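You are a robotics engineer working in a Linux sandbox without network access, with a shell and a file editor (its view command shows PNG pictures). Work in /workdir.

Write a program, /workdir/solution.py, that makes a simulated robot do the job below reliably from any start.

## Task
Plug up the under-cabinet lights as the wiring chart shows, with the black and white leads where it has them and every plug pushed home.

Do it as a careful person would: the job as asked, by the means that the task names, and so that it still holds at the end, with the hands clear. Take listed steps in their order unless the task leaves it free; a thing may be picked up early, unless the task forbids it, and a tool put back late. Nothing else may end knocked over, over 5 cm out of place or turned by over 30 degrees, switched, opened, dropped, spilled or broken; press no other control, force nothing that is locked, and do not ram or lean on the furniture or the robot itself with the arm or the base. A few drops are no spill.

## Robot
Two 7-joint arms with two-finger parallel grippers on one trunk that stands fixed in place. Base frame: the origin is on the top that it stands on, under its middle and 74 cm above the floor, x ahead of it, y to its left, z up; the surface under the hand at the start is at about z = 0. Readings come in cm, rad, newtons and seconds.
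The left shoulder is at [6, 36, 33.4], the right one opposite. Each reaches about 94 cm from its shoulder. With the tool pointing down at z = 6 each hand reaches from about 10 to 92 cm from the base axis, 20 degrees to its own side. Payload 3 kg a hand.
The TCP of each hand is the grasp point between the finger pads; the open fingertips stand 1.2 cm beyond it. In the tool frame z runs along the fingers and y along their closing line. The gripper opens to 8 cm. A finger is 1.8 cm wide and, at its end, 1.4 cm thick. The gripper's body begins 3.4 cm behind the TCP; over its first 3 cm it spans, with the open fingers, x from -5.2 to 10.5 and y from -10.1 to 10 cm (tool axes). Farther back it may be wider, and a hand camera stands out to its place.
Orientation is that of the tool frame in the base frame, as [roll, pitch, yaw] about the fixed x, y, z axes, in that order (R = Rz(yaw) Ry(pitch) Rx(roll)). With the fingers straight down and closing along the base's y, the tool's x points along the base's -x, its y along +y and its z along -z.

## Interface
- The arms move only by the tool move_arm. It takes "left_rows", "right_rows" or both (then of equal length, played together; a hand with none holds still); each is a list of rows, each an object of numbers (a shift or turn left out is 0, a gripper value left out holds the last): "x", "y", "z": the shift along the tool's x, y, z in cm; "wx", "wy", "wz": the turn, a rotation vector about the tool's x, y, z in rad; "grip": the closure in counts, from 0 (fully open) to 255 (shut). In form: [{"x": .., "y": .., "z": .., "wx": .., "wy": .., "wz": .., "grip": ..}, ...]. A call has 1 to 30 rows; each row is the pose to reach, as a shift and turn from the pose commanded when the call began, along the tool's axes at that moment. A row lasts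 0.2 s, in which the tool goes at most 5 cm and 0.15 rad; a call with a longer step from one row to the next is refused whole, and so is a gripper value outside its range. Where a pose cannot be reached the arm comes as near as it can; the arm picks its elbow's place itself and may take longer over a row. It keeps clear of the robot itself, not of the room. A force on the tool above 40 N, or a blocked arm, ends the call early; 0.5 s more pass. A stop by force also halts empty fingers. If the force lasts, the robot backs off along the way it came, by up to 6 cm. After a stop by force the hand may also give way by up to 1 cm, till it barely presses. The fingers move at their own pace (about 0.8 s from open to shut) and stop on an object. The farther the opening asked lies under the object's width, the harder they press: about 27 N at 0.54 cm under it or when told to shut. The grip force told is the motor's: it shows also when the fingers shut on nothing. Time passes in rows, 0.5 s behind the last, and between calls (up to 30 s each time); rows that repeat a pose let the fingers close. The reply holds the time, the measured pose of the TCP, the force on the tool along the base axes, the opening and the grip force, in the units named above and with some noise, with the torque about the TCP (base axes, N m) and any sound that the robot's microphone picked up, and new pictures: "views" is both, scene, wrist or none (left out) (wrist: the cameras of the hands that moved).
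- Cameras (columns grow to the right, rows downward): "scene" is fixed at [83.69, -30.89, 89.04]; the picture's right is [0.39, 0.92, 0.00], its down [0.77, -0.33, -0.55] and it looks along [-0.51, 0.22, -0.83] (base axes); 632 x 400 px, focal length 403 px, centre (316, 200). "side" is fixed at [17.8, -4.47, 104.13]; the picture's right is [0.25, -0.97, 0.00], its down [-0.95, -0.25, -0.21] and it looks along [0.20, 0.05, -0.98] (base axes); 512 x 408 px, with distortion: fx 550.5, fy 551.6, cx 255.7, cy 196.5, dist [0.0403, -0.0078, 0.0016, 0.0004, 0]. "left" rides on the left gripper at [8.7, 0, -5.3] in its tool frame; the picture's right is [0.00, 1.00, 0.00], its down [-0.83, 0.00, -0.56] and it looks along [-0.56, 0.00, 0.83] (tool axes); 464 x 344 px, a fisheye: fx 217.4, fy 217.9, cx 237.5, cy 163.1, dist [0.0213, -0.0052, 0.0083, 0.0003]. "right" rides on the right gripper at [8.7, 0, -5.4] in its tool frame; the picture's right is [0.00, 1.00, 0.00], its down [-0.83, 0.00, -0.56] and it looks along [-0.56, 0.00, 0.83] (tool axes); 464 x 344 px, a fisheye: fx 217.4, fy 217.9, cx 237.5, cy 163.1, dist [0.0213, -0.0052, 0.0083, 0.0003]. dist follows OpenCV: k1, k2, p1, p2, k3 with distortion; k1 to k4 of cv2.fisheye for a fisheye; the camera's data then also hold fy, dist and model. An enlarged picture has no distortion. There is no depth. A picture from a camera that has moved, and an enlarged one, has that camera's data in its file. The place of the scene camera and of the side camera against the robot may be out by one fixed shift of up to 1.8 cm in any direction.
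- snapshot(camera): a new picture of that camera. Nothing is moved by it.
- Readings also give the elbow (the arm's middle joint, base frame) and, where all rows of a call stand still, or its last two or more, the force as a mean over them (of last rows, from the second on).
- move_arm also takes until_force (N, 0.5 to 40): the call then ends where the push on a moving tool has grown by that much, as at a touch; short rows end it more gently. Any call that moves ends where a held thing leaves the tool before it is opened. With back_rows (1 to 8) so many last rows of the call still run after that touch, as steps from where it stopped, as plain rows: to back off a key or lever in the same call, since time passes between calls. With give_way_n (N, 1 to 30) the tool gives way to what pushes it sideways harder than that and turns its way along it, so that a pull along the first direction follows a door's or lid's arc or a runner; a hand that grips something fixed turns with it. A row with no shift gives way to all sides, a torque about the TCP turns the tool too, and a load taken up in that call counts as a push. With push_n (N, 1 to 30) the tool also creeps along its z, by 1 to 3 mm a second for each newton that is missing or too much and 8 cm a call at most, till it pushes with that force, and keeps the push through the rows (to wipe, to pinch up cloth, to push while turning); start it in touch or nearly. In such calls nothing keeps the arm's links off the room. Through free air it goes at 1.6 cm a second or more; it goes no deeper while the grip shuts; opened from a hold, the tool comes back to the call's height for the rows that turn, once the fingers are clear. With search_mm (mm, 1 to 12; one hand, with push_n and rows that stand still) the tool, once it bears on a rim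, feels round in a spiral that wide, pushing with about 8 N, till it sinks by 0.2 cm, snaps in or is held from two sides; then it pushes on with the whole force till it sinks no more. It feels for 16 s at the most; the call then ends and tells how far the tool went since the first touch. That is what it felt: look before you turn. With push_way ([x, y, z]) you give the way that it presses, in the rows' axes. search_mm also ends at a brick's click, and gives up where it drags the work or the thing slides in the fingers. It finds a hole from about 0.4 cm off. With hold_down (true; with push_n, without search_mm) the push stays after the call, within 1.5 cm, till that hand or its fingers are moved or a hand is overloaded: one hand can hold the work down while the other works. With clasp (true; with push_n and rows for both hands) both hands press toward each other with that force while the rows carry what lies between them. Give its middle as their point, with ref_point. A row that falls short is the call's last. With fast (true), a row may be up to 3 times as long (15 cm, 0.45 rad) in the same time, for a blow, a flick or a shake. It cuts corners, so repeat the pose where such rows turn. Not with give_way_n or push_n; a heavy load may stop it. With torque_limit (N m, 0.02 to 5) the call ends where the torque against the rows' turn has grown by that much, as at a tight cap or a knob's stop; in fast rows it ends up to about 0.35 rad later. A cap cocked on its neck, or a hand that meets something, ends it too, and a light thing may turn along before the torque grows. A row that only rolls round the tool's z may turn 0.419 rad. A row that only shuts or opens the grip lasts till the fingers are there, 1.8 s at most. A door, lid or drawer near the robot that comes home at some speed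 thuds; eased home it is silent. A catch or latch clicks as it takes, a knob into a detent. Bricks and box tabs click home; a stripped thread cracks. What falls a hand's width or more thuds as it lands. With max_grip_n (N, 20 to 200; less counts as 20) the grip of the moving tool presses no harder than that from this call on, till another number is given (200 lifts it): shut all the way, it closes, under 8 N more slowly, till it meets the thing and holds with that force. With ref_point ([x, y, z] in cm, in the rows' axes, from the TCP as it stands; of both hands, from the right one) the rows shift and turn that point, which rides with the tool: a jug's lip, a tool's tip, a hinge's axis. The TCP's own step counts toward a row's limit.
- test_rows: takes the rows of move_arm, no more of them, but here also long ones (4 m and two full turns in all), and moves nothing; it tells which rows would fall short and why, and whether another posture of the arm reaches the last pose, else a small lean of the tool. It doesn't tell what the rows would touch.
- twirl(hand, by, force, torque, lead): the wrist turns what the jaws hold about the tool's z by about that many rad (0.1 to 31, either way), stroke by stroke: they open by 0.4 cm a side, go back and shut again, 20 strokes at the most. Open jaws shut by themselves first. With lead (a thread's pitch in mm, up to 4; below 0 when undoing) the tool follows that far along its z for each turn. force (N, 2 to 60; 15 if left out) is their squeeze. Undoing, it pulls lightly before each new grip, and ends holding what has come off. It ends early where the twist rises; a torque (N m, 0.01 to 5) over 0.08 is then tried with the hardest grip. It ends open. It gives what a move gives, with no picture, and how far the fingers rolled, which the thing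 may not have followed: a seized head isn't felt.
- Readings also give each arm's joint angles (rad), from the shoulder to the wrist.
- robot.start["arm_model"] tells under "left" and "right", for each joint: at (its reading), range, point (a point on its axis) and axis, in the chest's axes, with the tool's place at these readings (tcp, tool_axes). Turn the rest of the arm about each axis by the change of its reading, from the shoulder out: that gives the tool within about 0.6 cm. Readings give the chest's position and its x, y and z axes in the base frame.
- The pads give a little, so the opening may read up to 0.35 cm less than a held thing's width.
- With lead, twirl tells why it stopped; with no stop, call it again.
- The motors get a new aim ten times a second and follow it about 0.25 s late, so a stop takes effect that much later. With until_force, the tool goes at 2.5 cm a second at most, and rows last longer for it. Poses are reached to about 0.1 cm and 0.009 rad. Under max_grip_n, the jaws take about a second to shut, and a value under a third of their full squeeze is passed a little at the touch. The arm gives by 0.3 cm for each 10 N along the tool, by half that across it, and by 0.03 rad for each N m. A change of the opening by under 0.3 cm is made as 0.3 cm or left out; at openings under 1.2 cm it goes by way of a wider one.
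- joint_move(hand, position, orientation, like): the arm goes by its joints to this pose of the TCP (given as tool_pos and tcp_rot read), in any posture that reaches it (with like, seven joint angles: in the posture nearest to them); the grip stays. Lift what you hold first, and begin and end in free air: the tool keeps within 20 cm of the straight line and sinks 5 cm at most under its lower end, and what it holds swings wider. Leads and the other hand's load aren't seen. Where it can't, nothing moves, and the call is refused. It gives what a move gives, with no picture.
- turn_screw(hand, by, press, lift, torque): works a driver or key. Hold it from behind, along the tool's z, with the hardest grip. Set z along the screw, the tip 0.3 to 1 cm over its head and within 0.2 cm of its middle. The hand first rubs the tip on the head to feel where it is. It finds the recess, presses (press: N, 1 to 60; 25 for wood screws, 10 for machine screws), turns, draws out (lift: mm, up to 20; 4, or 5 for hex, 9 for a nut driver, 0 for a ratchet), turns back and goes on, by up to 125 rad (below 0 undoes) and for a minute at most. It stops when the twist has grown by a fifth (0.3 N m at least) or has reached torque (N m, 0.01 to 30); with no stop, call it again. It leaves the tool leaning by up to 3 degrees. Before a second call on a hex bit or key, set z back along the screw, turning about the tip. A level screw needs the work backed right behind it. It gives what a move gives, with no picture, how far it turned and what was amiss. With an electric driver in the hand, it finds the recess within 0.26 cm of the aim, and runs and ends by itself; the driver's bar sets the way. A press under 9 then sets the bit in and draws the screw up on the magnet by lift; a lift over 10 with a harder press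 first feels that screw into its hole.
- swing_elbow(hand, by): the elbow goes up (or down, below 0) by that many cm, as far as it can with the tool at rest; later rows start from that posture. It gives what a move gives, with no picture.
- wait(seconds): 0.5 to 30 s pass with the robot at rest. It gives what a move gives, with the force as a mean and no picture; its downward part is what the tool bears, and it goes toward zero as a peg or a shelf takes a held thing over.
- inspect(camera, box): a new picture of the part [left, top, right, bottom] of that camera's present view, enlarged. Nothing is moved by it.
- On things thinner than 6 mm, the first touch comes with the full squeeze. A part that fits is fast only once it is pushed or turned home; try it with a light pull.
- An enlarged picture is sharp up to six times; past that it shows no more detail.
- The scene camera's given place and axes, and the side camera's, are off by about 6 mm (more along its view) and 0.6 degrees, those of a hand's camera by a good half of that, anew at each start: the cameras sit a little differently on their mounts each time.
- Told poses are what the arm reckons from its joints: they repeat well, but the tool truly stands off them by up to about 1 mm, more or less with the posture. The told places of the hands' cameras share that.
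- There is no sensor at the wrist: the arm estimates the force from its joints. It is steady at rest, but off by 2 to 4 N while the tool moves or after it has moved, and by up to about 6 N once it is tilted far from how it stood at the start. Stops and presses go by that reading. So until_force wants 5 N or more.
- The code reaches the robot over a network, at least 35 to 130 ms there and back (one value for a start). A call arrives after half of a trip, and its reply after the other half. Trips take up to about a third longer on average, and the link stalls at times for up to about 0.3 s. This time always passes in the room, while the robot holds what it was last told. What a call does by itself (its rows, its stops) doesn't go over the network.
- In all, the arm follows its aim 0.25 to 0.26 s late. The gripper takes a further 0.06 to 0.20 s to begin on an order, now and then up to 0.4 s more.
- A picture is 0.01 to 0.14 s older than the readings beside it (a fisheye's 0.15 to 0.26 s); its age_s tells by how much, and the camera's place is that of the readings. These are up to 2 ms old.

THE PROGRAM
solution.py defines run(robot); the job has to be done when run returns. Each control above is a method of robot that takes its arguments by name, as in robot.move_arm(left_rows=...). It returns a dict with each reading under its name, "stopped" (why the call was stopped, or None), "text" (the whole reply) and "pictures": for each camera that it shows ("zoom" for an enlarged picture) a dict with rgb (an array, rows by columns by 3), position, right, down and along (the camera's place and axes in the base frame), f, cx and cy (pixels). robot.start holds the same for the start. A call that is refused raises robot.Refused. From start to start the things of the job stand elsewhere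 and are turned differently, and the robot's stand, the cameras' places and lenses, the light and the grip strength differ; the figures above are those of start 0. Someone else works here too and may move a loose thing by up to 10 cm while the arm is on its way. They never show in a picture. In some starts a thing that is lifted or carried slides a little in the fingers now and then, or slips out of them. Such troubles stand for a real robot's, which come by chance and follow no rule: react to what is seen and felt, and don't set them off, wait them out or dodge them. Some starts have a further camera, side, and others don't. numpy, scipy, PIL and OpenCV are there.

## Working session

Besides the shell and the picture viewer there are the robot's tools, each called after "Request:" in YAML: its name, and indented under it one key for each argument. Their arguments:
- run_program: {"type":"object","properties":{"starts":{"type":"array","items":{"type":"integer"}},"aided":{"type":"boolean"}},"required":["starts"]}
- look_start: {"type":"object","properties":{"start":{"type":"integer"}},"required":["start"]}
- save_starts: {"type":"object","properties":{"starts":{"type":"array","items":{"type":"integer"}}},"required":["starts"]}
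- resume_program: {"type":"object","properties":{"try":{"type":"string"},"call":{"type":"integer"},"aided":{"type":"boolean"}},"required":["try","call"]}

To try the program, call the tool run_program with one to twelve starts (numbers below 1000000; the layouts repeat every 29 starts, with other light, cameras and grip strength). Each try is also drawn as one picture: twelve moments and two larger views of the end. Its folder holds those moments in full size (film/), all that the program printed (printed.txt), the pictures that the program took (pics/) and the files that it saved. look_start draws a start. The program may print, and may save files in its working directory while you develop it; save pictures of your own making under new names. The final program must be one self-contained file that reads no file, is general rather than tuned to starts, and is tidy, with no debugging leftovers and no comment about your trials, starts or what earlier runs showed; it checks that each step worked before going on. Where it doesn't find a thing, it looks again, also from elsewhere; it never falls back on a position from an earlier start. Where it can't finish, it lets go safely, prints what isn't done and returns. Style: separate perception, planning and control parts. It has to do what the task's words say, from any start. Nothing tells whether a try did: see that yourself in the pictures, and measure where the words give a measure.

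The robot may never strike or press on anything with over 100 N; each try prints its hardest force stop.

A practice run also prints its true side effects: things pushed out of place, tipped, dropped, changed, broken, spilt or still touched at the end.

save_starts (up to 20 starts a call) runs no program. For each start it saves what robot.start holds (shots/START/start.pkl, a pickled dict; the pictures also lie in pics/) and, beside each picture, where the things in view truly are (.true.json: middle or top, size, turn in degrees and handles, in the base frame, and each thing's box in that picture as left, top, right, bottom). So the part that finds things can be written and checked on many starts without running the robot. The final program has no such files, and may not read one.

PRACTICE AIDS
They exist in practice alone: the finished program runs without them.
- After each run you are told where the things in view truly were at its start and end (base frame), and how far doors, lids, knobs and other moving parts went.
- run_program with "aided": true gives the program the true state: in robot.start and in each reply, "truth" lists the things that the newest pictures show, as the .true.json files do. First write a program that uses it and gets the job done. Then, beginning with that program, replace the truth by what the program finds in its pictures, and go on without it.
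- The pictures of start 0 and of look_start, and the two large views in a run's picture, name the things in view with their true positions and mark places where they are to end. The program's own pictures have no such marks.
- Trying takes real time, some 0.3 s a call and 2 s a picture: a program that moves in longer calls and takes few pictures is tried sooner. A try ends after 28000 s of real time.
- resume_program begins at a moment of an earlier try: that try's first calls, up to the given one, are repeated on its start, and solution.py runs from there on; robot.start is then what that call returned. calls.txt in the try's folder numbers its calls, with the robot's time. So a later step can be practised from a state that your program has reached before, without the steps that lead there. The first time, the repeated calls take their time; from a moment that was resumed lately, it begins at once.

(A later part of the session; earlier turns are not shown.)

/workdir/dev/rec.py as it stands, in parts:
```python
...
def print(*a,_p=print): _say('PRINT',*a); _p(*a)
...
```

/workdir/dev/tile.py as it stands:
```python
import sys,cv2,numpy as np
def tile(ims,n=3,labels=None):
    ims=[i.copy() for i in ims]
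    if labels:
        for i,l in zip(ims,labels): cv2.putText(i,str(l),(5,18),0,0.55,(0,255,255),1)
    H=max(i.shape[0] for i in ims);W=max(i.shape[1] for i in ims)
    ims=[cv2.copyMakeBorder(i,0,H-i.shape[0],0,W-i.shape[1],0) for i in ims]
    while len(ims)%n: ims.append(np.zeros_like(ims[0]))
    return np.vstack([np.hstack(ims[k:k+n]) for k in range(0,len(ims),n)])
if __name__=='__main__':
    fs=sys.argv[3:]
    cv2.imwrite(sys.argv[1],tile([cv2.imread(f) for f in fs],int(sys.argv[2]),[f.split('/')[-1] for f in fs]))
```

```bash
cd /workdir; python3 -c "
import pickle
s=pickle.load(open('shots/0/start.pkl','rb'))
print(s['arm_model']['left']['range']); print(s['arm_model']['right']['range'])
"; ls runs/019_start69 runs/019_start69/film; cat src/p4_table.py
```

```text
[[-2.86234, 2.86234], [-1.72788, 1.72788], [-2.86234, 2.86234], [0.10472, 3.03687], [-2.86234, 2.86234], [-0.57596, 3.12414], [-3.64774, 2.07694]]
[[-2.86234, 2.86234], [-1.72788, 1.72788], [-2.86234, 2.86234], [0.10472, 3.03687], [-2.86234, 2.86234], [-0.57596, 3.12414], [-3.64774, 2.07694]]
runs/019_start69:
calls.txt
film
film.png
log.pkl
log.txt
pics
printed.txt
solution.py

runs/019_start69/film:
00_0s.png
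01_43s.png
02_85s.png
03_107s.png
04_156s.png
05_222s.png
06_323s.png
07_457s.png
08_629s.png
09_743s.png
10_873s.png
11_1019s.png
# ======================================================================================
# Perception: the leads on the table
# ======================================================================================

@dataclass(eq=False)
class Plug:
    """A plug's frame has its origin in the middle of the body and x along the pin."""
    colour: str
    pose: Pose
    socket: int = None
    doubt: float = 0.0

    def distance(self, other):
        tail = [-PLUG_HALF, 0.0, 0.0]
        return np.linalg.norm(self.pose.apply([tail, [PLUG_HALF, 0.0, 0.0]])
                              - other.apply([tail, [PLUG_HALF, 0.0, 0.0]]), axis=1).mean()


@dataclass
class Lead:
    plugs: tuple
    cord: np.ndarray
    cost: float

    @property
    def colour(self):
        return self.plugs[0].colour


class TableMap:
    """A flattened view of the table, and how sure it is that a pixel shows a white thing, a black
    thing or anything but the table. The table is told by its tint, which shadows keep."""

    def __init__(self, views, low, high, cell):
        self.view, self.cell = flatten(views, low, high, cell, PLUG_SIDE), cell
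        self.seen = cv2.erode(np.uint8(self.view.rgb.max(-1) > 0), disc(5)) > 0
        light = np.log(blur(self.view.rgb, 0.8) + 8.0)
        tint = blur(light[..., 0] - light[..., 2], 0.7)
        table_tint = np.percentile(tint[self.seen], 60)
        bare = self.seen & (np.abs(tint - table_tint) < 0.3 * table_tint)
        table = self.spread(light, bare)
        pale = 1 - tint / np.maximum(table[..., 0] - table[..., 2], 0.1)
        self.thing = np.clip(np.abs(pale) / 0.35 - 0.3, 0, 1) * self.seen
        contrast = light - table
        self.colour = {"white": np.clip(contrast[..., 2] / 0.65, 0, 1) * self.thing,
                       "black": np.clip(-contrast[..., 0] / 0.65, 0, 1) * (0.5 + 0.5 * self.thing) * self.seen}
        solid = cv2.morphologyEx(np.uint8(self.thing > 0.6), cv2.MORPH_CLOSE, disc(0.35 / cell))
        self.bulky = cv2.morphologyEx(solid, cv2.MORPH_OPEN, disc(3.1 / cell)) > 0

    def spread(self, image, known):
        """The mean of the known pixels round each pixel."""
        size = image.shape[1::-1]
        coarse = tuple(max(int(side * self.cell), 2) for side in size)
        total, weight = [blur(cv2.resize(np.float32(part), coarse, interpolation=cv2.INTER_AREA), 3.0)
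                         for part in (image * known[..., None], known)]
        mean = (total + 0.01 * np.median(image[known], 0)) / (weight[..., None] + 0.01)
        return cv2.resize(np.float32(mean), size)

    def at(self, image, points, outside=0.0):
        return sample(np.float32(image), self.view.project(points), outside)


def plug_kernel(yaw, cell):
    """Weights that answer to a plug's body: set within it, against beside it and at its shoulders."""
    reach = int(2.8 / cell)
    x, y = np.meshgrid(*2 * [np.arange(-reach, reach + 1) * cell])
    along, across = np.abs(x * np.cos(yaw) + y * np.sin(yaw)), np.abs(y * np.cos(yaw) - x * np.sin(yaw))

    def patch(middle_along, half_along, middle_across, half_across):
        weights = (np.clip((half_along - np.abs(along - middle_along)) / cell + 0.5, 0, 1)
                   * np.clip((half_across - np.abs(across - middle_across)) / cell + 0.5, 0, 1))
        return weights / weights.sum()

    return np.float32(0.4 * patch(0.0, 1.3, 0.0, 0.3) + 0.6 * patch(0.0, 1.3, 0.45, 0.15)
                      - 0.3 * patch(0.0, 1.3, 1.1, 0.25) - 0.4 * patch(2.1, 0.4, 0.7, 0.25))


def find_plugs(table, colour, rail):
    """What may be loose plugs of a colour, each once for either way that it may point."""
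    uncrossed = cv2.morphologyEx(np.float32(table.colour[colour]), cv2.MORPH_CLOSE, disc(0.8 / table.cell))
    image = np.float32(np.maximum(uncrossed * table.thing, table.colour[colour] * (0.2 + 0.8 * table.thing)))
    yaws = np.arange(36) * np.pi / 36
    scores = np.stack([cv2.filter2D(image, -1, plug_kernel(yaw, table.cell)) for yaw in yaws])
    score, plugs = scores.max(0) * ~table.bulky, []
    for column, row in peaks(score, 0.9 / table.cell, 0.45)[:24]:
        middle = table.view.on_plane([column, row], PLUG_SIDE * UP)
        if rail.covers(middle):
            continue
        for yaw in yaws[scores[:, row, column].argmax()] + np.array([0.0, np.pi]):
            pose = Pose(middle, turned(yaw))
            ahead = np.outer(np.linspace(2.7, 4.2, 8), [1.0, 0.0, 0.0])
            cord_ahead = table.at(table.colour[colour], pose.apply(ahead)).mean()
            doubt = 12 * max(0.8 - score[row, column], 0.0) + 2 * cord_ahead
            plugs.append(Plug(colour, pose, doubt=doubt))
    return plugs


def cord_end(table, plug):
    """Where a plug's cord begins in the map, in cm, and the way that it runs from there: x, y, way."""
    base, behind = table.view.project(plug.pose.apply([[-1.7, 0.0, 0.0], [-2.7, 0.0, 0.0]])) * table.cell
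    return np.r_[base, bearing(behind - base)]


def varied(states, costs):
    """The indices of the cheapest states (x, y, way), the best first, with few that are alike."""
    def cheapest(indices, size):
        cells = np.round(states[indices] / size) @ [1.0, 2e3, 4e6]
        return np.sort(np.unique(cells, return_index=True)[1])

    order = np.argsort(costs)
    distinct = order[cheapest(order, [0.2, 0.2, 0.15])]
    return distinct[np.union1d(np.arange(len(distinct))[:100], cheapest(distinct, [0.4, 0.4, 0.35])[:250])]


def follow_cord(table, plug, others):
    """Follow a plug's cord by a beam search over smooth curves. Gives a lead for each of the other
    plugs that such a curve runs into after about a lead's length, and the cord's first stretch
    with its cost."""
    step, turns = 0.5, np.array([-0.4, -0.27, -0.17, -0.1, -0.04, 0.0, 0.04, 0.1, 0.17, 0.27, 0.4])
    own = table.colour[plug.colour]
    hidden = np.maximum(0.6 * table.thing, 0.7 * ~table.seen)
    targets = np.reshape([cord_end(table, other) for other in others], (-1, 3))

    def value(image, places):
        pixels = np.clip(np.round(places / table.cell).astype(int), 0, np.array(image.shape[::-1]) - 1)
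        return image[pixels[:, 1], pixels[:, 0]]

    def curve(count, state):
        points = []
        for step_places, step_parents in trail[count - 1::-1]:
            points.append(step_places[state])
            state = step_parents[state]
        return table.view.on_plane(np.array(points[::-1]) / table.cell, CORD_RADIUS * UP)

    start = cord_end(table, plug)[None]
    places, ways, bends, costs = start[:, :2], start[:, 2], np.zeros(1), np.zeros(1)
    trail, found, stub = [], {}, None
    for length in np.arange(step, CORD_LENGTH + 7, step):
        parents, turn = np.repeat(np.arange(len(places)), len(turns)), np.tile(turns, len(places))
        ways = ways[parents] + turn
        forward = np.stack([np.cos(ways), np.sin(ways)], -1)
        places, side = places[parents] + step * forward, 0.5 * forward[:, ::-1] * [1.0, -1.0]
        ridge = ((value(own, places) + value(own, places - step / 2 * forward)) / 2
                 - 0.35 * np.minimum(value(own, places + side), value(own, places - side)))
        support = np.minimum(np.maximum(ridge / 0.85, value(hidden, places)), 1.0)
        costs = costs[parents] + 2.5 * step * (1 - support) + 2 * turn ** 2 + 6 * (turn - bends[parents]) ** 2
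        kept = varied(np.column_stack([places, ways]), costs)
        places, ways, bends, costs = places[kept], ways[kept], turn[kept], costs[kept]
        trail.append((places, parents[kept]))
        if length <= STUB_LENGTH:
            stub = curve(len(trail), 0), costs[0]
        if costs[0] > 6 + 0.4 * length:
            break
        if length > CORD_LENGTH - 7:
            misses = (np.sum((places[:, None] - targets[:, :2]) ** 2, -1) / 0.4 ** 2
                      + (wrap(ways[:, None] + np.pi - targets[:, 2]) / 0.35) ** 2)
            totals = costs[:, None] + misses + ((length - CORD_LENGTH) / 1.4) ** 2
            for other, state in enumerate(totals.argmin(0)):
                if totals[state, other] < found.get(other, [WORST_LEAD])[0]:
                    found[other] = totals[state, other], len(trail), state
    return [Lead((plug, others[other]), curve(count, state), cost)
            for other, (cost, count, state) in found.items()], stub


def untraced_lead(plugs, stubs):
    """Two plugs taken as one lead although only the first stretch of each one's cord is known."""
    (first, first_cost), (second, second_cost) = stubs
    apart = np.linalg.norm(first[-1] - second[-1])
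    between = np.linspace(first[-1], second[-1], int(2 * apart) + 2)[1:-1]
    too_far = max(apart + 2 * STUB_LENGTH - CORD_LENGTH, 0.0)
    return Lead(plugs, np.vstack([first, between, second[::-1]]), 28.0 + first_cost + second_cost + 3 * too_far)


def surprise(plugs, earlier):
    """How unlikely it is that two plugs belong together, by where the leads lay before or, if that
    isn't known, by whether the plugs lie side by side."""
    def moved(distance):
        return 4 * distance / (distance + 1.5)

    first, second = plugs
    if not earlier:
        return 2 * moved(abs(first.pose.local(second.pose.position)[0]) + 4 * abs(wrap(first.pose.yaw - second.pose.yaw)))
    return min(moved(first.distance(one.pose)) + moved(second.distance(other.pose))
               for lead in earlier for one, other in (lead.plugs, lead.plugs[::-1]))


def best_leads(leads, count):
    """The best set of at most so many leads of which no two claim the same plug, and its worth."""
    best = 0.0, []
    for index, lead in enumerate(leads if count else []):
        if count * (WORST_LEAD - lead.cost) <= best[0]:
            break
        free = [other for other in leads[index + 1:]
                if all(np.linalg.norm(one.pose.position - two.pose.position) > 1.0
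                       for one in lead.plugs for two in other.plugs)]
        worth, rest = best_leads(free, count - 1)
        if worth + WORST_LEAD - lead.cost > best[0]:
            best = worth + WORST_LEAD - lead.cost, [lead] + rest
    return best


def find_leads(table, wires, rail, seated, earlier):
    """The leads for these wires of one colour, given the plugs that are in sockets, by socket, and
    the leads as they lay before."""
    colour = wires[0].colour
    loose = [plug for plug in find_plugs(table, colour, rail)
             if all(np.linalg.norm(table.view.project(plug.pose.position)
                                   - table.view.project(other.pose.position)) * table.cell > 1.0
                    for other in seated.values())]
    choices = [(plug, loose[index + 1:]) for index, plug in enumerate(loose)]
    for wire in wires:
        ends = [seated[socket] for socket in wire.sockets if socket in seated]
        choices += [(ends[0], ends[1:]), (ends[1], [])] if len(ends) == 2 else [(end, loose) for end in ends]
    leads, stubs = [], {}
    for plug, others in choices:
        traced, stubs[plug] = follow_cord(table, plug, others)
        leads += traced
    leads += [untraced_lead((plug, other), (stubs[plug], stubs[other])) for plug, others in choices
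              for other in others if plug.distance(other.pose) > 1.5]
    earlier = [lead for lead in earlier if lead.colour == colour]
    for lead in leads:
        lead.cost += surprise(lead.plugs, earlier) + sum(plug.doubt for plug in lead.plugs)
    likely = sorted((lead for lead in leads if lead.cost < WORST_LEAD), key=lambda lead: lead.cost)
    return best_leads(likely, len(wires))[1]
```

```bash
cd /workdir; cat src/p2_view.py src/p3_rail.py src/p5_close.py src/p6_chart.py
```

```text
# ======================================================================================
# Perception: pictures and edges
# ======================================================================================

@dataclass
class View:
    """An enlarged (pinhole) picture and the pose of the camera that took it."""
    rgb: np.ndarray
    camera: Pose
    focal: float
    centre: np.ndarray

    def project(self, points):
        seen = self.camera.local(points)
        return self.focal * seen[..., :2] / np.maximum(seen[..., 2:], 1e-3) + self.centre

    def rays(self, pixels):
        flat = (np.asarray(pixels, float) - self.centre) / self.focal
        return np.concatenate([flat, np.ones_like(flat[..., :1])], -1) @ self.camera.axes.T

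    def on_plane(self, pixels, point, normal=UP):
        rays = self.rays(pixels)
        depth = (point - self.camera.position) @ normal / (rays @ normal)
        return self.camera.position + rays * depth[..., None]

    def margin(self, pixels):
        """How far pixels lie inside the picture."""
        size = np.array(self.rgb.shape[1::-1]) - 1
        return np.minimum(pixels, size - pixels).min(-1)

    def placed(self, camera):
        return View(self.rgb, camera, self.focal, self.centre)


def flatten(views, low, high, cell, height):
    """Pictures from one place as one that looks straight down: a map of the plane at a height.

    Columns run along x and rows along y, from `low` to `high`; what no picture shows is black.
    """
    eye = views[0].camera.position
    flat = View(None, Pose(eye, np.diag([1.0, 1.0, -1.0])), (eye[2] - height) / cell,
                (eye[:2] - low) / cell)
    size = np.round((np.asarray(high) - low) / cell).astype(int)
    places = flat.on_plane(np.stack(np.meshgrid(*map(np.arange, size)), -1), height * UP)
    total, weight = np.zeros(places.shape, np.float32), np.zeros(places.shape[:2], np.float32)
    for view in views:
        pixels = view.project(places).astype(np.float32)
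        share = np.clip(view.margin(pixels), 0, 30).astype(np.float32)
        total += share[..., None] * cv2.remap(view.rgb.astype(np.float32), pixels, None,
                                              cv2.INTER_CUBIC, borderMode=cv2.BORDER_REPLICATE)
        weight += share
    flat.rgb = np.clip(total / np.maximum(weight, 1e-6)[..., None], 0, 255)
    return flat


def sample(image, pixels, outside=None):
    """An image's values between its pixels, which are given as (column, row)."""
    mode = "nearest" if outside is None else "constant"
    return ndimage.map_coordinates(image, [pixels[..., 1], pixels[..., 0]], order=1, mode=mode,
                                   cval=outside or 0.0)


def blur(image, sigma):
    return cv2.GaussianBlur(image.astype(np.float32), (0, 0), sigma)


def disc(diameter):
    size = 2 * int(diameter / 2) + 1
    return cv2.getStructuringElement(cv2.MORPH_ELLIPSE, (size, size))


def peaks(image, apart, least):
    """The (column, row) of the image's local maxima over `least`, the highest first."""
    rows, columns = np.nonzero((image == cv2.dilate(image, disc(2 * apart))) & (image > least))
    return np.stack([columns, rows], -1)[np.argsort(-image[rows, columns])]


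def neighbours(image, radius):
    """Copies of an image that show, at each pixel, the values on a ring round it."""
    return [np.roll(image, np.round(radius * heading(angle)[:2]).astype(int), (0, 1))
            for angle in np.linspace(0, 2 * np.pi, 12, endpoint=False)]


def log_grey(rgb, sigma=1.0):
    return np.log(blur(rgb.mean(-1), sigma) + 8.0)


def edge_points(view, starts, ends, inside, count):
    """Pixels along straight edges, and their normals, which point away from `inside`."""
    first, last, inner = view.project(starts), view.project(ends), view.project(inside)
    normals = unit((last - first)[:, ::-1] * [1.0, -1.0])
    normals *= np.sign(np.sum(normals * (first - inner), -1, keepdims=True))
    share = (np.arange(count) + 0.5)[None, :, None] / count
    pixels = first[:, None] + share * (last - first)[:, None]
    return pixels.reshape(-1, 2), np.repeat(normals, count, 0)


def rise_across(images, pixels, normals):
    """The steepest rise that any of these images has along the normals."""
    return np.max([sample(image, pixels + normals) - sample(image, pixels - normals) for image in images], 0) / 2


def best_start(images, outline, starts, reach, cap):
    """Of these parameters, those whose outline, shifted in the picture, lies best on edges where
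    an image rises outward; and that shift."""
    steps = np.arange(-reach, reach + 1, 2.0)
    shifts = np.stack(np.meshgrid(steps, steps), -1).reshape(-1, 1, 2)
    images, scores = [blur(image, 1.2) for image in images], []
    for start in starts:
        pixels, normals = outline(start)
        scores.append(np.clip(rise_across(images, pixels + shifts, normals), -cap, cap).sum(1))
    start, shift = np.unravel_index(np.argmax(scores), np.shape(scores))
    return starts[start], shifts[shift, 0]


def find_edges(images, pixels, normals, reach):
    """For each pixel, the offset along its normal at which an image rises most, and that rise."""
    offsets = np.arange(-reach, reach + 0.25, 0.5)
    probes = pixels[:, None] + offsets[None, :, None] * normals[:, None]
    sideways = 1.5 * normals[:, None, ::-1] * [1.0, -1.0]
    rises = sum(rise_across(images, probes + k * sideways, normals[:, None]) for k in (-1, 0, 1)) / 3
    peak = (rises * (1 - 0.5 * (offsets / reach) ** 2)).argmax(1)
    found = (peak > 0) & (peak < len(offsets) - 1)
    near = np.exp(-0.5 * ((offsets - offsets[peak][:, None]) / 2.0) ** 2) * np.maximum(rises, 0) ** 2
    offset = near @ offsets / np.maximum(near.sum(1), 1e-12)
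    return offset, np.where(found, rises[np.arange(len(peak)), peak], 0.0)


def fit_outline(images, outline, guess, spread, reaches, min_rise, start=None):
    """Fit the parameters of outline(parameters) -> (pixels, normals) to the edges of images.

    `spread` is how far each parameter may be expected to lie from the guess, `start` is what
    best_start gave. Returns the parameters and, for each point, whether it lies on an edge.
    """
    guess, spread = np.asarray(guess, float), np.asarray(spread, float)
    parameters, shift = start or (guess, np.zeros(2))
    for reach in reaches:
        pixels, normals = outline(parameters)
        offsets, rises = find_edges(images, pixels + shift, normals, reach)
        moved = [outline(parameters + 1e-4 * step)[0] for step in np.diag(spread)]
        slopes = np.stack([np.sum((there - pixels) * normals, -1) / 1e-4 for there in moved], -1)
        wanted, strength = offsets + normals @ shift, np.clip(rises / min_rise - 0.5, 0, 1)
        misses = offsets
        for _ in range(4):
            weights = strength / (1 + (misses / (0.3 * reach)) ** 2) ** 2 / 4
            change = np.linalg.solve(slopes.T @ (weights[:, None] * slopes) + np.eye(len(guess)),
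                                     slopes.T @ (weights * wanted) - (parameters - guess) / spread)
            misses = wanted - slopes @ change
        parameters, shift = parameters + change * spread, np.zeros(2)
    return parameters, (rises > min_rise) & (np.abs(misses) < 0.5 * reaches[-1])


# ======================================================================================
# Perception: the hand's camera and the rail
# ======================================================================================

def pad_edges(gap):
    """Edges of the dark finger pads in the tool frame: their starts, ends and a point inside."""
    tip, rear, step, far = np.array([[0.80, 0.95, 1.10], [0.85, 0.94, -0.65],
                                     [0.86, 0.81, -0.47], [-0.85, 0.80, -0.48]])
    out = np.array([0.0, 1.0, 0.0])
    starts = [tip - 0.55 * out, tip + 0.1 * (rear - tip), step + 0.12 * (far - step), far - 0.45 * out]
    ends = [tip - 0.1 * out, tip + 0.9 * (rear - tip), step + 0.9 * (far - step), far - 0.08 * out]
    inside = 4 * [(rear + step) / 2 - 0.4 * out]
    halves = [np.array(points) + out * gap / 2 for points in (starts, ends, inside)]
    return [np.vstack([half, half * [1.0, -1.0, 1.0]]) for half in halves]


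def find_mount(view, gap):
    """Where the camera truly sits on the tool, from a picture of the pads in the tool frame."""
    def mount(change):
        return Pose(view.camera.position + change[:3], rotation(change[3:]) @ view.camera.axes)

    def outline(change):
        return edge_points(view.placed(mount(change)), *pad_edges(gap), 8)

    images = [log_grey(view.rgb)]
    depths = np.outer(np.linspace(-1.2, 1.2, 9), np.r_[view.camera.axes[:, 2], 0.0, 0.0, 0.0])
    start = best_start(images, outline, depths, int(0.1 * view.focal), 0.15)
    change, on_edge = fit_outline(images, outline, np.zeros(6), 3 * [0.25] + 3 * [0.004],
                                  (8, 6, 4, 4), 0.04, start)
    return mount(change) if on_edge.mean() > 0.7 else None


@dataclass
class Rail:
    """The rail's frame has x into the sockets and y toward the supply, whose socket is its origin."""
    pose: Pose

    def mouth(self, socket):
        return self.pose.apply([0.0, -SOCKET_ALONG[socket], 0.0])

    def covers(self, points):
        x, y, _ = self.pose.local(points).T
        return (x > -1.0) & (y > -SOCKET_ALONG[-1] - 6.0) & (y < 7.0)

    def seat(self, socket):
        """The pose of a plug that is home in a socket."""
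        return Pose(self.mouth(socket) - PLUG_HALF * self.pose.axes[:, 0], self.pose.axes)


def find_holes(view):
    """The places of small round dark spots on a light ground, were they at the sockets' height."""
    cell = 0.08
    frame = np.array([[0, 0], [0, 1], [1, 0], [1, 1]]) * view.rgb.shape[1::-1]
    bounds, eye = view.on_plane(frame, SOCKET_Z * UP)[:, :2], view.camera.position[:2]
    flat = flatten([view], np.maximum(bounds.min(0), eye - 45), np.minimum(bounds.max(0), eye + 45),
                   cell, SOCKET_Z)
    grey = log_grey(flat.rgb, 1.2)
    spots = peaks(blur(np.min(neighbours(grey, 0.62 / cell), 0) - grey, 1.0), 1.0 / cell, 0.35)
    return flat.on_plane(spots[:40], SOCKET_Z * UP)


def find_rail(holes):
    """The rail whose row of sockets explains most of these holes, if it explains enough."""
    if len(holes) < 2:
        return None
    tree, best = cKDTree(holes), None
    for first, second in itertools.permutations(holes, 2):
        length = np.linalg.norm(second - first)
        way = (second - first) / max(length, 1e-6)
        if length < 12 or np.cross(way, first)[2] < 0:
            continue
        for start in np.nonzero(np.abs(SOCKET_ALONG - SOCKET_ALONG[:, None] - length) < 0.5)[0]:
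            misses, nearest = tree.query(first + (SOCKET_ALONG - SOCKET_ALONG[start])[:, None] * way)
            score = np.sum(np.maximum(1 - (misses / 0.6) ** 2, 0))
            if best is None or score > best[0]:
                best = score, misses < 0.6, nearest
    if best is None or best[1].sum() < 8:
        return None
    way, origin = np.polyfit(SOCKET_ALONG[best[1]], holes[best[2][best[1]]], 1)
    middle = SOCKET_ALONG[best[1]].mean()
    return Rail(Pose(origin + middle * (way - unit(way)), turned(np.arctan2(way[0], -way[1]))))


# ======================================================================================
# Perception: a plug and a socket from close by
# ======================================================================================

def ring(x, radius, count=16):
    angles = np.linspace(0, 2 * np.pi, count, endpoint=False)
    return np.column_stack([np.full(count, x), radius * np.cos(angles), radius * np.sin(angles)])


def corners(x, y, z):
    return np.array(list(itertools.product(x, y, z)), float)


def plug_parts(roll):
    """The corners of a plug's convex parts: those whose outline is fitted (body, strain relief and
    the cord's straight beginning), and those that only adjoin them (pin and more cord)."""
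    def cone(start, end, radii):
        return np.vstack([ring(start, radii[0]), ring(end, radii[1])])

    half, both = np.array([PLUG_HALF, PLUG_SIDE, PLUG_SIDE]), (-1, 1)
    body = np.vstack([corners(both, both, both) * (half - PLUG_CHAMFER * (1 - axis)) for axis in np.eye(3)])
    tail = -PLUG_HALF - RELIEF_LENGTH
    return ([body @ rotation([roll, 0.0, 0.0]), cone(-PLUG_HALF, tail, RELIEF_RADII), cone(tail, tail - 0.8, 2 * [CORD_RADIUS])],
            [cone(PLUG_HALF, PLUG_HALF + PIN_LENGTH, 2 * [PIN_RADIUS]), cone(tail - 0.8, tail - 2.0, 2 * [CORD_RADIUS])])


def silhouette(view, pose, roll=0.0, covers=()):
    """Points on a plug's outline, in the plug's frame, and their normals in the picture. `covers`
    are the corners of convex things that hide or adjoin the plug. The body's lower rear edge is
    left out, as it takes on the table's tint."""
    fitted, adjoining = plug_parts(roll)
    shapes = [np.float32(view.project(solid)) for solid in [*map(pose.apply, fitted + adjoining), *covers]]
    points, normals = [], []
    for part, shape in zip(fitted, shapes):
        others = [cv2.convexHull(other) for other in shapes if other is not shape]
        order = cv2.convexHull(shape, returnPoints=False)[:, 0]
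        for first, last in zip(order, np.roll(order, -1)):
            if np.all(part[[first, last]][:, [0, 2]] < [-PLUG_SIDE, -RELIEF_RADII[0]]):
                continue
            run = shape[last] - shape[first]
            normal = unit(run[::-1] * [1.0, -1.0])
            normal *= np.sign(normal @ (shape[first] - shape.mean(0)))
            count = int(np.linalg.norm(run) / 4)
            for share in (np.arange(count) + 0.5) / count if count else ():
                beside = tuple(map(float, shape[first] + share * run + 2 * normal))
                if all(cv2.pointPolygonTest(other, beside, True) < -2 for other in others):
                    points.append(part[first] + share * (part[last] - part[first]))
                    normals.append(normal)
    return np.reshape(points, (-1, 3)), np.reshape(normals, (-1, 2))


def fit_plug(view, shades, guess, roll, spread, starts, reach, covers=()):
    """A plug's pose near a guess, and the share of its outline that the picture bears out: in all,
    at the front and on the poorer flank. The plug is paler than the table, and black or white as
    `shades` allows; its body is rolled by `roll` about the pin. `spread` and `starts` are shifts and
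    turns in the plug's frame; `reach` is how far from the guess, in cm, it is looked for."""
    def outline(trial):
        return view.project(guess.stepped(trial).apply(points)), normals

    light = blur(np.log(view.rgb + 8.0), 1.2)
    images = [light[..., 0] - light[..., 2] + {"black": 0.5, "white": -0.5}[shade] * light.mean(-1)
              for shade in shades]
    scale, change = view.focal / view.camera.local(guess.position)[2], np.zeros(6)
    for size in (1.0, 0.3):
        points, normals = silhouette(view, guess.stepped(change), roll, covers)
        if len(points) < 15:
            return guess, 0.0, 0.0, 0.0
        start = best_start(images, outline, change + size * starts, int(size * reach * scale), 0.04)
        change, on_edge = fit_outline(images, outline, np.zeros(6), spread, (6, 4, 4), 0.025, start)
    pose = guess.stepped(change)
    ahead = unit(view.project(pose.apply([1.0, 0.0, 0.0])) - view.project(pose.position))
    sides = [normals @ way > 0.7 for way in (ahead, ahead[::-1] * [1, -1], ahead[::-1] * [-1, 1])]
    front, *flanks = [on_edge[side].sum() / max(side.sum(), 1) for side in sides]
    return pose, on_edge.mean(), front, min(flanks)


def find_resting_plug(view, plug):
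    """The pose of a plug that lies level, flat or on edge, on the table or in a socket; or None."""
    yaws = np.outer(np.linspace(-0.3, 0.3, 9), [0.0, 0.0, 0.0, 0.0, 0.0, 1.0])
    for roll in (0.0, ON_EDGE):
        pose, whole, _, flank = fit_plug(view, [plug.colour], plug.pose, roll, [1.5, 1.5, 0.03, 0.06, 0.04, 0.3],
                                         yaws, 1.2)
        if whole > 0.6 and flank > 0.3:
            return Pose(pose.position, turned(pose.yaw)).at_height(plug.pose.position[2])
    return None


def find_held_plug(view, guess, gap):
    """The pose in the tool frame of a plug between the pads, from a picture in that frame, or None.
    It is first looked for right at the guess, then as far off as it may have slid."""
    pads = [corners((-FINGER_HALF_WIDTH, FINGER_HALF_WIDTH), side * (gap / 2 + np.array([-0.05, FINGER_THICKNESS])),
                    (-0.7, FINGER_TIP)) for side in (-1, 1)]
    pitches = np.outer(np.linspace(-0.25, 0.25, 21), [0.0, 0.0, 0.0, 0.0, 1.0, 0.0])
    roll = ON_EDGE if gap > 2 * PLUG_SIDE + 0.06 else 0.0
    for size in (0.15, 1.0):
        spread = [0.4 * size, 0.05, 0.25 * size, 0.02, 0.15 * size, 0.02]
        pose, whole, front, flank = fit_plug(view, ["white", "black"], guess, roll, spread, size * pitches,
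                                             0.7 * size, pads)
        if whole > 0.6 and front > 0.4 and flank > 0.3:
            return pose
    return None


def find_socket(view, mouth, axes):
    """The ray to the middle of a socket's dark hole near this place, or None."""
    rim = ring(0.0, SOCKET_RADIUS, 32)

    def outline(change):
        pixels = view.project(Pose(mouth, axes).apply(change[2] * rim + [0.0, change[0], change[1]]))
        tangents = np.roll(pixels, 1, 0) - np.roll(pixels, -1, 0)
        normals = unit(tangents[:, ::-1] * [1.0, -1.0])
        return pixels, normals * np.sign(np.sum(normals * (pixels - pixels.mean(0))))

    images, guess = [log_grey(view.rgb)], np.array([0.0, 0.0, 1.0])
    reach = int(0.7 * view.focal / view.camera.local(mouth)[2])
    change, on_edge = fit_outline(images, outline, guess, [0.5, 0.5, 0.05], (5, 4, 4), 0.015,
                                  best_start(images, outline, [guess], reach, 0.05))
    found = mouth + axes @ [0.0, change[0], change[1]]
    return (view.camera.position, unit(found - view.camera.position)) if on_edge.mean() > 0.65 else None


def meeting_point(rays, guess, spread):
    """The point that best fits these rays (origin, way) and a guess with this spread."""
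    weights = [np.diag(1 / np.square(spread))] + [(np.eye(3) - np.outer(way, way)) / 0.05 ** 2 for _, way in rays]
    places = [guess] + [origin for origin, _ in rays]
    return np.linalg.solve(sum(weights), sum(weight @ place for weight, place in zip(weights, places)))


# ======================================================================================
# Perception: the wiring chart
# ======================================================================================

@dataclass
class Wire:
    colour: str
    sockets: tuple


def find_sheets(view, lean):
    """Frames that the chart may have, by the row of its three yellow pucks: x runs along that row
    from the first puck, y down the sheet. The row is level, and its length is made PUCK_ROW."""
    light = np.log(blur(view.rgb, 1.5) + 8.0)
    yellow = light[..., :2].mean(-1) - light[..., 2]
    spots = np.max([yellow - np.max(neighbours(yellow, radius), 0) for radius in (9, 13, 18)], 0)
    rays = unit(view.rays(peaks(blur(spots, 2.0), 10, 0.1)[:6]))
    for first, middle, last in itertools.permutations(rays, 3):
        row = unit(np.cross(UP, np.cross(first, last)))
        near, _ = np.linalg.lstsq(np.column_stack([-first, last]), PUCK_ROW * row, rcond=None)[0]
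        down = np.cos(lean) * np.cross(row, UP) - np.sin(lean) * UP
        sheet = Pose(view.camera.position + near * first, np.column_stack([row, down, np.cross(row, down)]))
        facing = near > 0 and first @ sheet.axes[:, 2] > 0.3
        if facing and row @ np.cross(middle, UP) > 0:
            x, y, _ = sheet.local(view.on_plane(view.project(view.camera.position + middle), sheet.position,
                                                sheet.axes[:, 2]))
            if abs(x / PUCK_ROW - 0.5) < 0.15 and abs(y) < 0.4:
                yield sheet


def runs(flags):
    """The first and the last index of each run of true values."""
    return np.nonzero(np.diff(np.r_[0, flags, 0]))[0].reshape(-1, 2) - [0, 1]


def trace_wires(view, sheet, palest):
    """The wires on a sheet, or None. Each drops from one socket, runs across and rises to another;
    it is drawn solid for a black lead and in outline for a white one. `palest` is the share of
    the paper's brightness up to which a pixel counts as ink."""
    cell, (low, high) = 0.05, CHART_WIRES
    x, y = np.meshgrid(np.arange(low[0], high[0], cell), np.arange(low[1], high[1], cell))
    grey = sample(blur(view.rgb.mean(-1), 0.5), view.project(sheet.apply(np.stack([x, y, 0 * x], -1))))
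    shade = grey / np.maximum(cv2.morphologyEx(blur(grey, 2.0), cv2.MORPH_CLOSE, disc(1.4 / cell)), 1.0)
    ink = cv2.morphologyEx(np.uint8(blur(shade, 0.8) < palest), cv2.MORPH_CLOSE, np.ones((11, 11), np.uint8))
    columns = runs(ink[:16].mean(0) > 0.7).mean(1).astype(int)
    if len(columns) != len(SOCKETS):
        return None
    mates, colours = [], []
    for column in columns:
        depth = runs(ink[:, max(column - 6, 0):column + 7].any(1))[0, 1]
        across = runs(ink[max(depth - 10, 0):depth + 1].any(0))
        ends = across[np.abs(across - column).min(1).argmin()]
        mates.append(int(np.abs(columns - ends[np.abs(ends - column).argmax()]).argmin()))
        colours.append("black" if shade[:16, max(column - 2, 0):column + 3].mean() < 0.55 else "white")
    if all(mate != own and mates[mate] == own and colours[mate] == colours[own] for own, mate in enumerate(mates)):
        return [Wire(colours[own], (own, mate)) for own, mate in enumerate(mates) if own < mate]
    return None


def read_chart(view):
    readings = (trace_wires(view, sheet, palest) for lean in CHART_LEANS for sheet in find_sheets(view, lean)
                for palest in (0.9, 0.94, 0.84))
    return next(filter(None, readings), None)
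```

View /workdir/runs/019_start69/film.png

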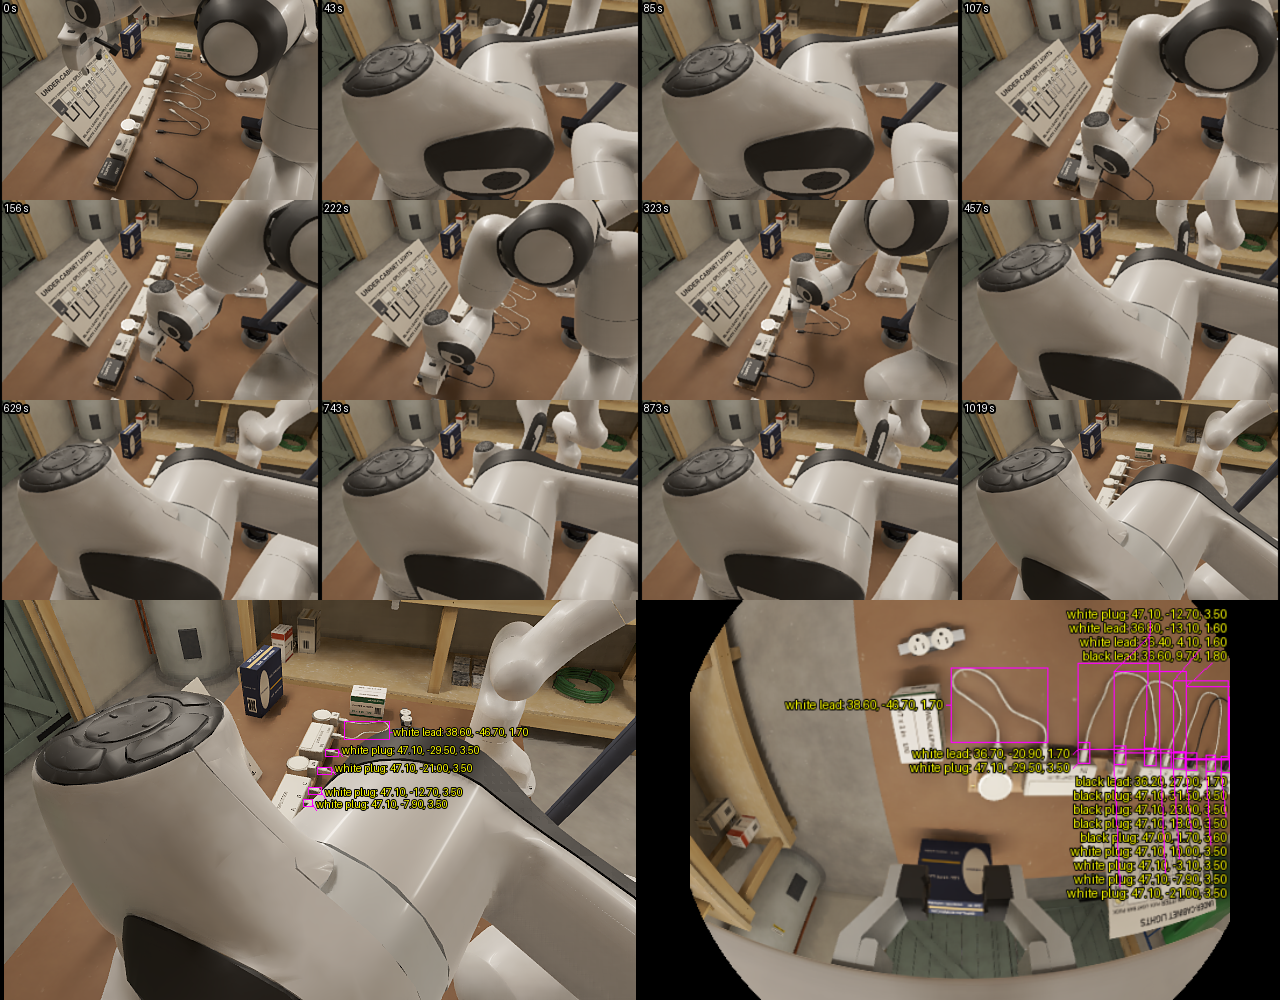

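View /workdir/runs/019_start70/film.png

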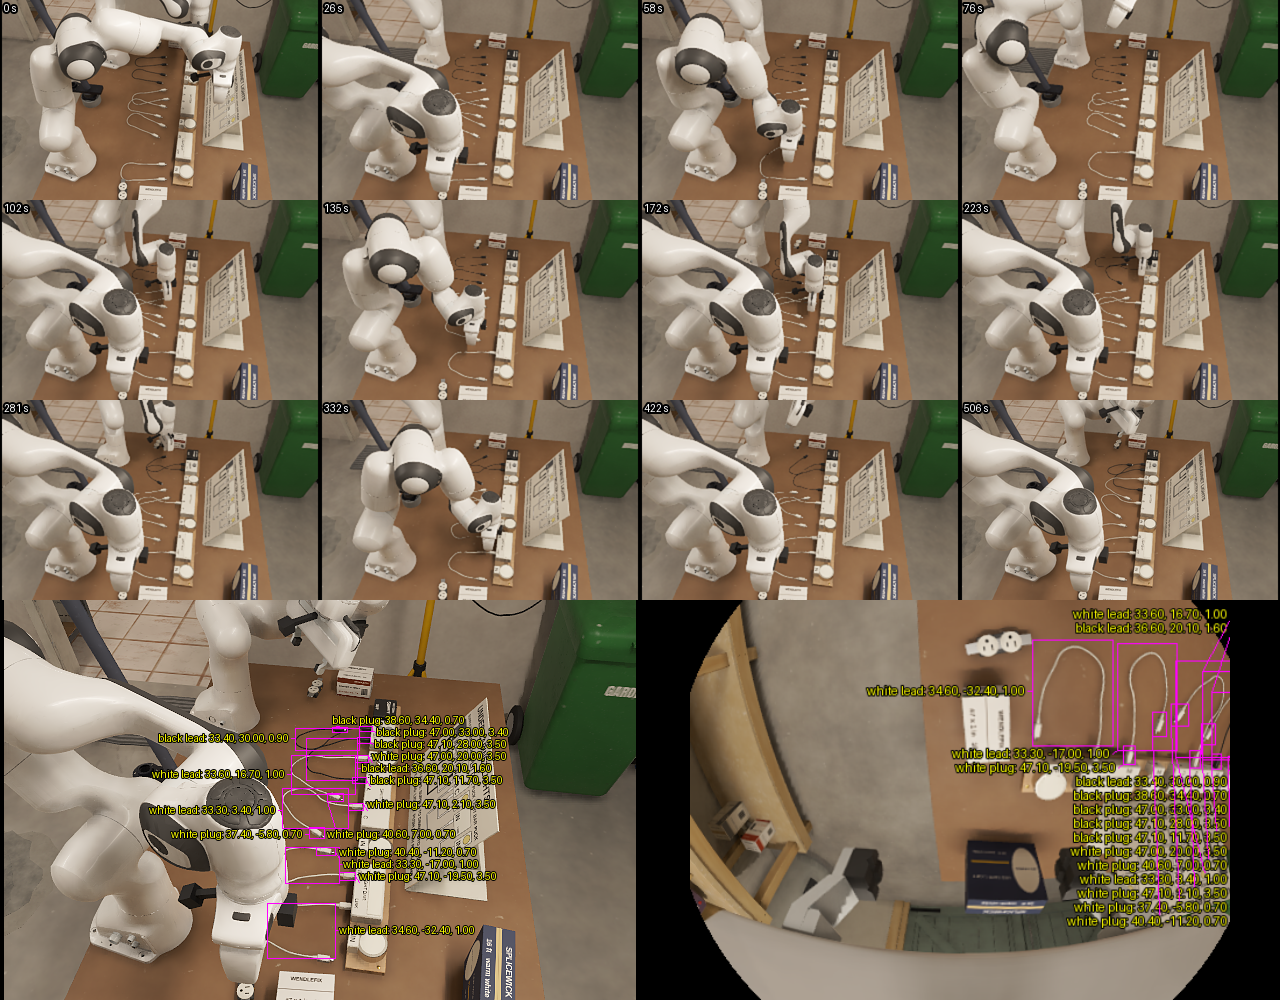

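```bash
cd /workdir; python3 -c "
import pickle, numpy as np
np.set_printoptions(precision=2,suppress=True)
for k in (0,5):
  s=pickle.load(open(f'shots/{k}/start.pkl','rb'))
  for side in ('left','right'):
    m=s['arm_model'][side]; print(side, np.array(m['at'])); print(np.array(m['axis'])); print(np.array(m['tool_axes']))
"; cat dev/load.py; cat dev/v_calls.py
```

```text
left [0.43 0.06 0.07 2.08 0.   1.   0.5 ]
[[ 0.    0.   -1.  ]
 [ 0.41  0.91  0.  ]
 [-0.05  0.02 -1.  ]
 [ 0.47  0.88 -0.  ]
 [-0.74  0.4   0.54]
 [ 0.47  0.88 -0.  ]
 [ 0.    0.    1.  ]]
[[-1. -0.  0.]
 [-0.  1. -0.]
 [-0. -0. -1.]]
right [ 0.08 -0.45  0.07  2.52  0.04  1.07  0.12]
[[ 0.    0.    1.  ]
 [-0.08  1.    0.  ]
 [-0.43 -0.03  0.9 ]
 [-0.14  0.99 -0.03]
 [ 0.87  0.11 -0.48]
 [-0.12  0.99  0.  ]
 [ 0.    0.   -1.  ]]
[[-1. -0. -0.]
 [-0.  1.  0.]
 [ 0.  0. -1.]]
left [ 0.12 -0.45  0.06  2.42  0.03  1.17  0.16]
[[ 0.    0.   -1.  ]
 [ 0.12  0.99  0.  ]
 [ 0.43 -0.05 -0.9 ]
 [ 0.17  0.99  0.02]
 [-0.91  0.15  0.39]
 [ 0.16  0.99  0.  ]
 [-0.   -0.    1.  ]]
[[-1.  0. -0.]
 [ 0.  1.  0.]
 [ 0.  0. -1.]]
right [ 0.32 -0.01  0.08  2.16  0.    0.99  0.4 ]
[[ 0.    0.    1.  ]
 [-0.32  0.95  0.  ]
 [-0.01 -0.    1.  ]
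 [-0.39  0.92 -0.  ]
 [ 0.77  0.33 -0.55]
 [-0.39  0.92  0.  ]
 [-0.    0.   -1.  ]]
[[-1. -0.  0.]
 [-0.  1.  0.]
 [-0.  0. -1.]]
import sys,pickle,glob,time,os
sys.path.insert(0,'/workdir/dev')
from tile import tile
def _src(n): return ''.join(open(f).read() for f in sorted(glob.glob('/workdir/src/p*.py'))[:n])
exec(compile(_src(int(os.environ.get('NP',99))),'all','exec'))
np.set_printoptions(suppress=True,linewidth=200,precision=2)
def told(x):
    p=x['pic']; tool=Pose(x['p'],x['R'])
    return tool.inverse().then(Pose(p['position'],Rotation.from_matrix(np.array([p['right'],p['down'],p['along']]).T).as_matrix()))
def mkview(p,cam): return View(p['rgb'],cam,p['f'],np.array([p['cx'],p['cy']])-0.5)
def survey(s):
    f=glob.glob(f'/workdir/runs/01[012]_start{s}/out.pkl')[0]
    o=pickle.load(open(f,'rb')); V={}
    for side in ('left','right'):
        xs=[x for x in o if x['side']==side]
        ms=[told(x) for x in xs]
        m=Pose(np.mean([a.position for a in ms],0),Rotation.from_matrix([a.axes for a in ms]).mean().as_matrix())
        x=[x for x in xs if x['tag']=='finger'][0]
        m2=find_mount(mkview(x['pic'],m),x['gap'])
        if m2 is None: print('no mount',s,side); m2=m
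        for x in xs: V.setdefault((x['tag'],side),[]).append(mkview(x['pic'],Pose(x['p'],x['R']).then(m2)))
    truth={}
    for x in o:
        for t in x['truth'] or []: truth[(t['name'],)+tuple(t['centre'])]=t
    V['truth']=list(truth.values())
    return V
def bgr(v): return np.ascontiguousarray(np.clip(v.rgb,0,255).astype(np.uint8)[...,::-1])
def show(im): return np.ascontiguousarray(im.transpose(1,0,2)[::-1,::-1])
def draw_leads(table,leads,extra=()):
    im=bgr(table.view); P=lambda p: np.round(table.view.project(p)).astype(np.int32)
    cols=[(0,0,255),(0,255,0),(255,0,0),(0,255,255),(255,0,255),(255,255,0),(0,128,255)]
    for p in extra: cv2.circle(im,tuple(P(p.pose.position).tolist()),2,(0,0,0),-1)
    for l,c in zip(leads,cols):
        cv2.polylines(im,[P(l.cord)],False,c,1)
        for p in l.plugs: cv2.polylines(im,[P(p.pose.apply([[-1.4,.65,0],[1.4,.65,0],[2.4,0,0],[1.4,-.65,0],[-1.4,-.65,0]]))],True,c,1)
    return show(im)
def unplain(x):
    if isinstance(x,tuple) and x and x[0]=='@': return globals()[x[1]](**{k:unplain(v) for k,v in x[2].items()})
    if isinstance(x,list): return [unplain(v) for v in x]
    if isinstance(x,dict): return {k:unplain(v) for k,v in x.items()}
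    return x
def getlog(run):
    d=glob.glob(f'/workdir/runs/{run}*')[0]
    L=[(n,c,unplain(a),unplain(r)) for n,c,a,r in pickle.load(open(d+'/log.pkl','rb'))]
    return [(n,c,[a[0],a[2],a[3]] if n=='find_held_plug' and len(a)==4 else a,r) for n,c,a,r in L]
SH={'left':np.array([6,36,33.4]),'right':np.array([6,-36,33.4])}
WIRES=[Wire("black", (0, 1)), Wire("black", (2, 4)), Wire("white", (3, 5)), Wire("white", (6, 8)),Wire("white", (7, 9)), Wire("white", (10, 11))]
def draw_plan(table,sc,steps):
    im=bgr(table.view); P=lambda p: np.round(table.view.project(np.asarray(p)*[1,1,0])).astype(np.int32)
    for p in sc.fixed[::3]:
        if not sc.rail.covers(p): cv2.circle(im,tuple(P(p).tolist()),1,(0,0,255) if p[2]>5 else (0,200,255),-1)
    for l in sc.leads: cv2.polylines(im,[P(sc.cords[l.plugs[0]])],False,(255,255,0),1)
    for st in steps:
        for tool,col in ((st.grasp.tool,(0,255,0)),(st.aside,(255,0,255))):
            if tool is None: continue
            for lo,hi,h,b in hand_boxes(st.grasp.gap)[[0,2,3,4]]:
                cv2.polylines(im,[P(tool.apply([[lo,-h,b],[lo,h,b],[hi,h,b],[hi,-h,b]]))],True,col,1)
    return show(im)
exec(open('/workdir/dev/load.py').read())
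L=getlog(sys.argv[1]); lo,hi=int(sys.argv[2]),int(sys.argv[3])
for n,c,a,r in L:
    if n=='call' and lo<=c<=hi:
        side=a.get('hand') or ('left' if 'left_rows' in a else 'right'); rows=a.get(side+'_rows',[{}])
        last=rows[-1]
        print(c,side[0],len(rows),'to',np.array([last.get(k,0) for k in 'xyz']),'g',rows[0].get('grip'),a.get('until_force',''),'->',r[side+'_tool_pos'],np.degrees(r[side+'_tcp_rot']).round(0),'F',r[side+'_contact_force'],'gap',r[side+'_finger_gap'],'t',r['time'],'J',np.round(r[side+'_joint angles'],1) if os.environ.get('J') else '',(r.get('stopped') or '')[:40],r.get('heard') or '')
```

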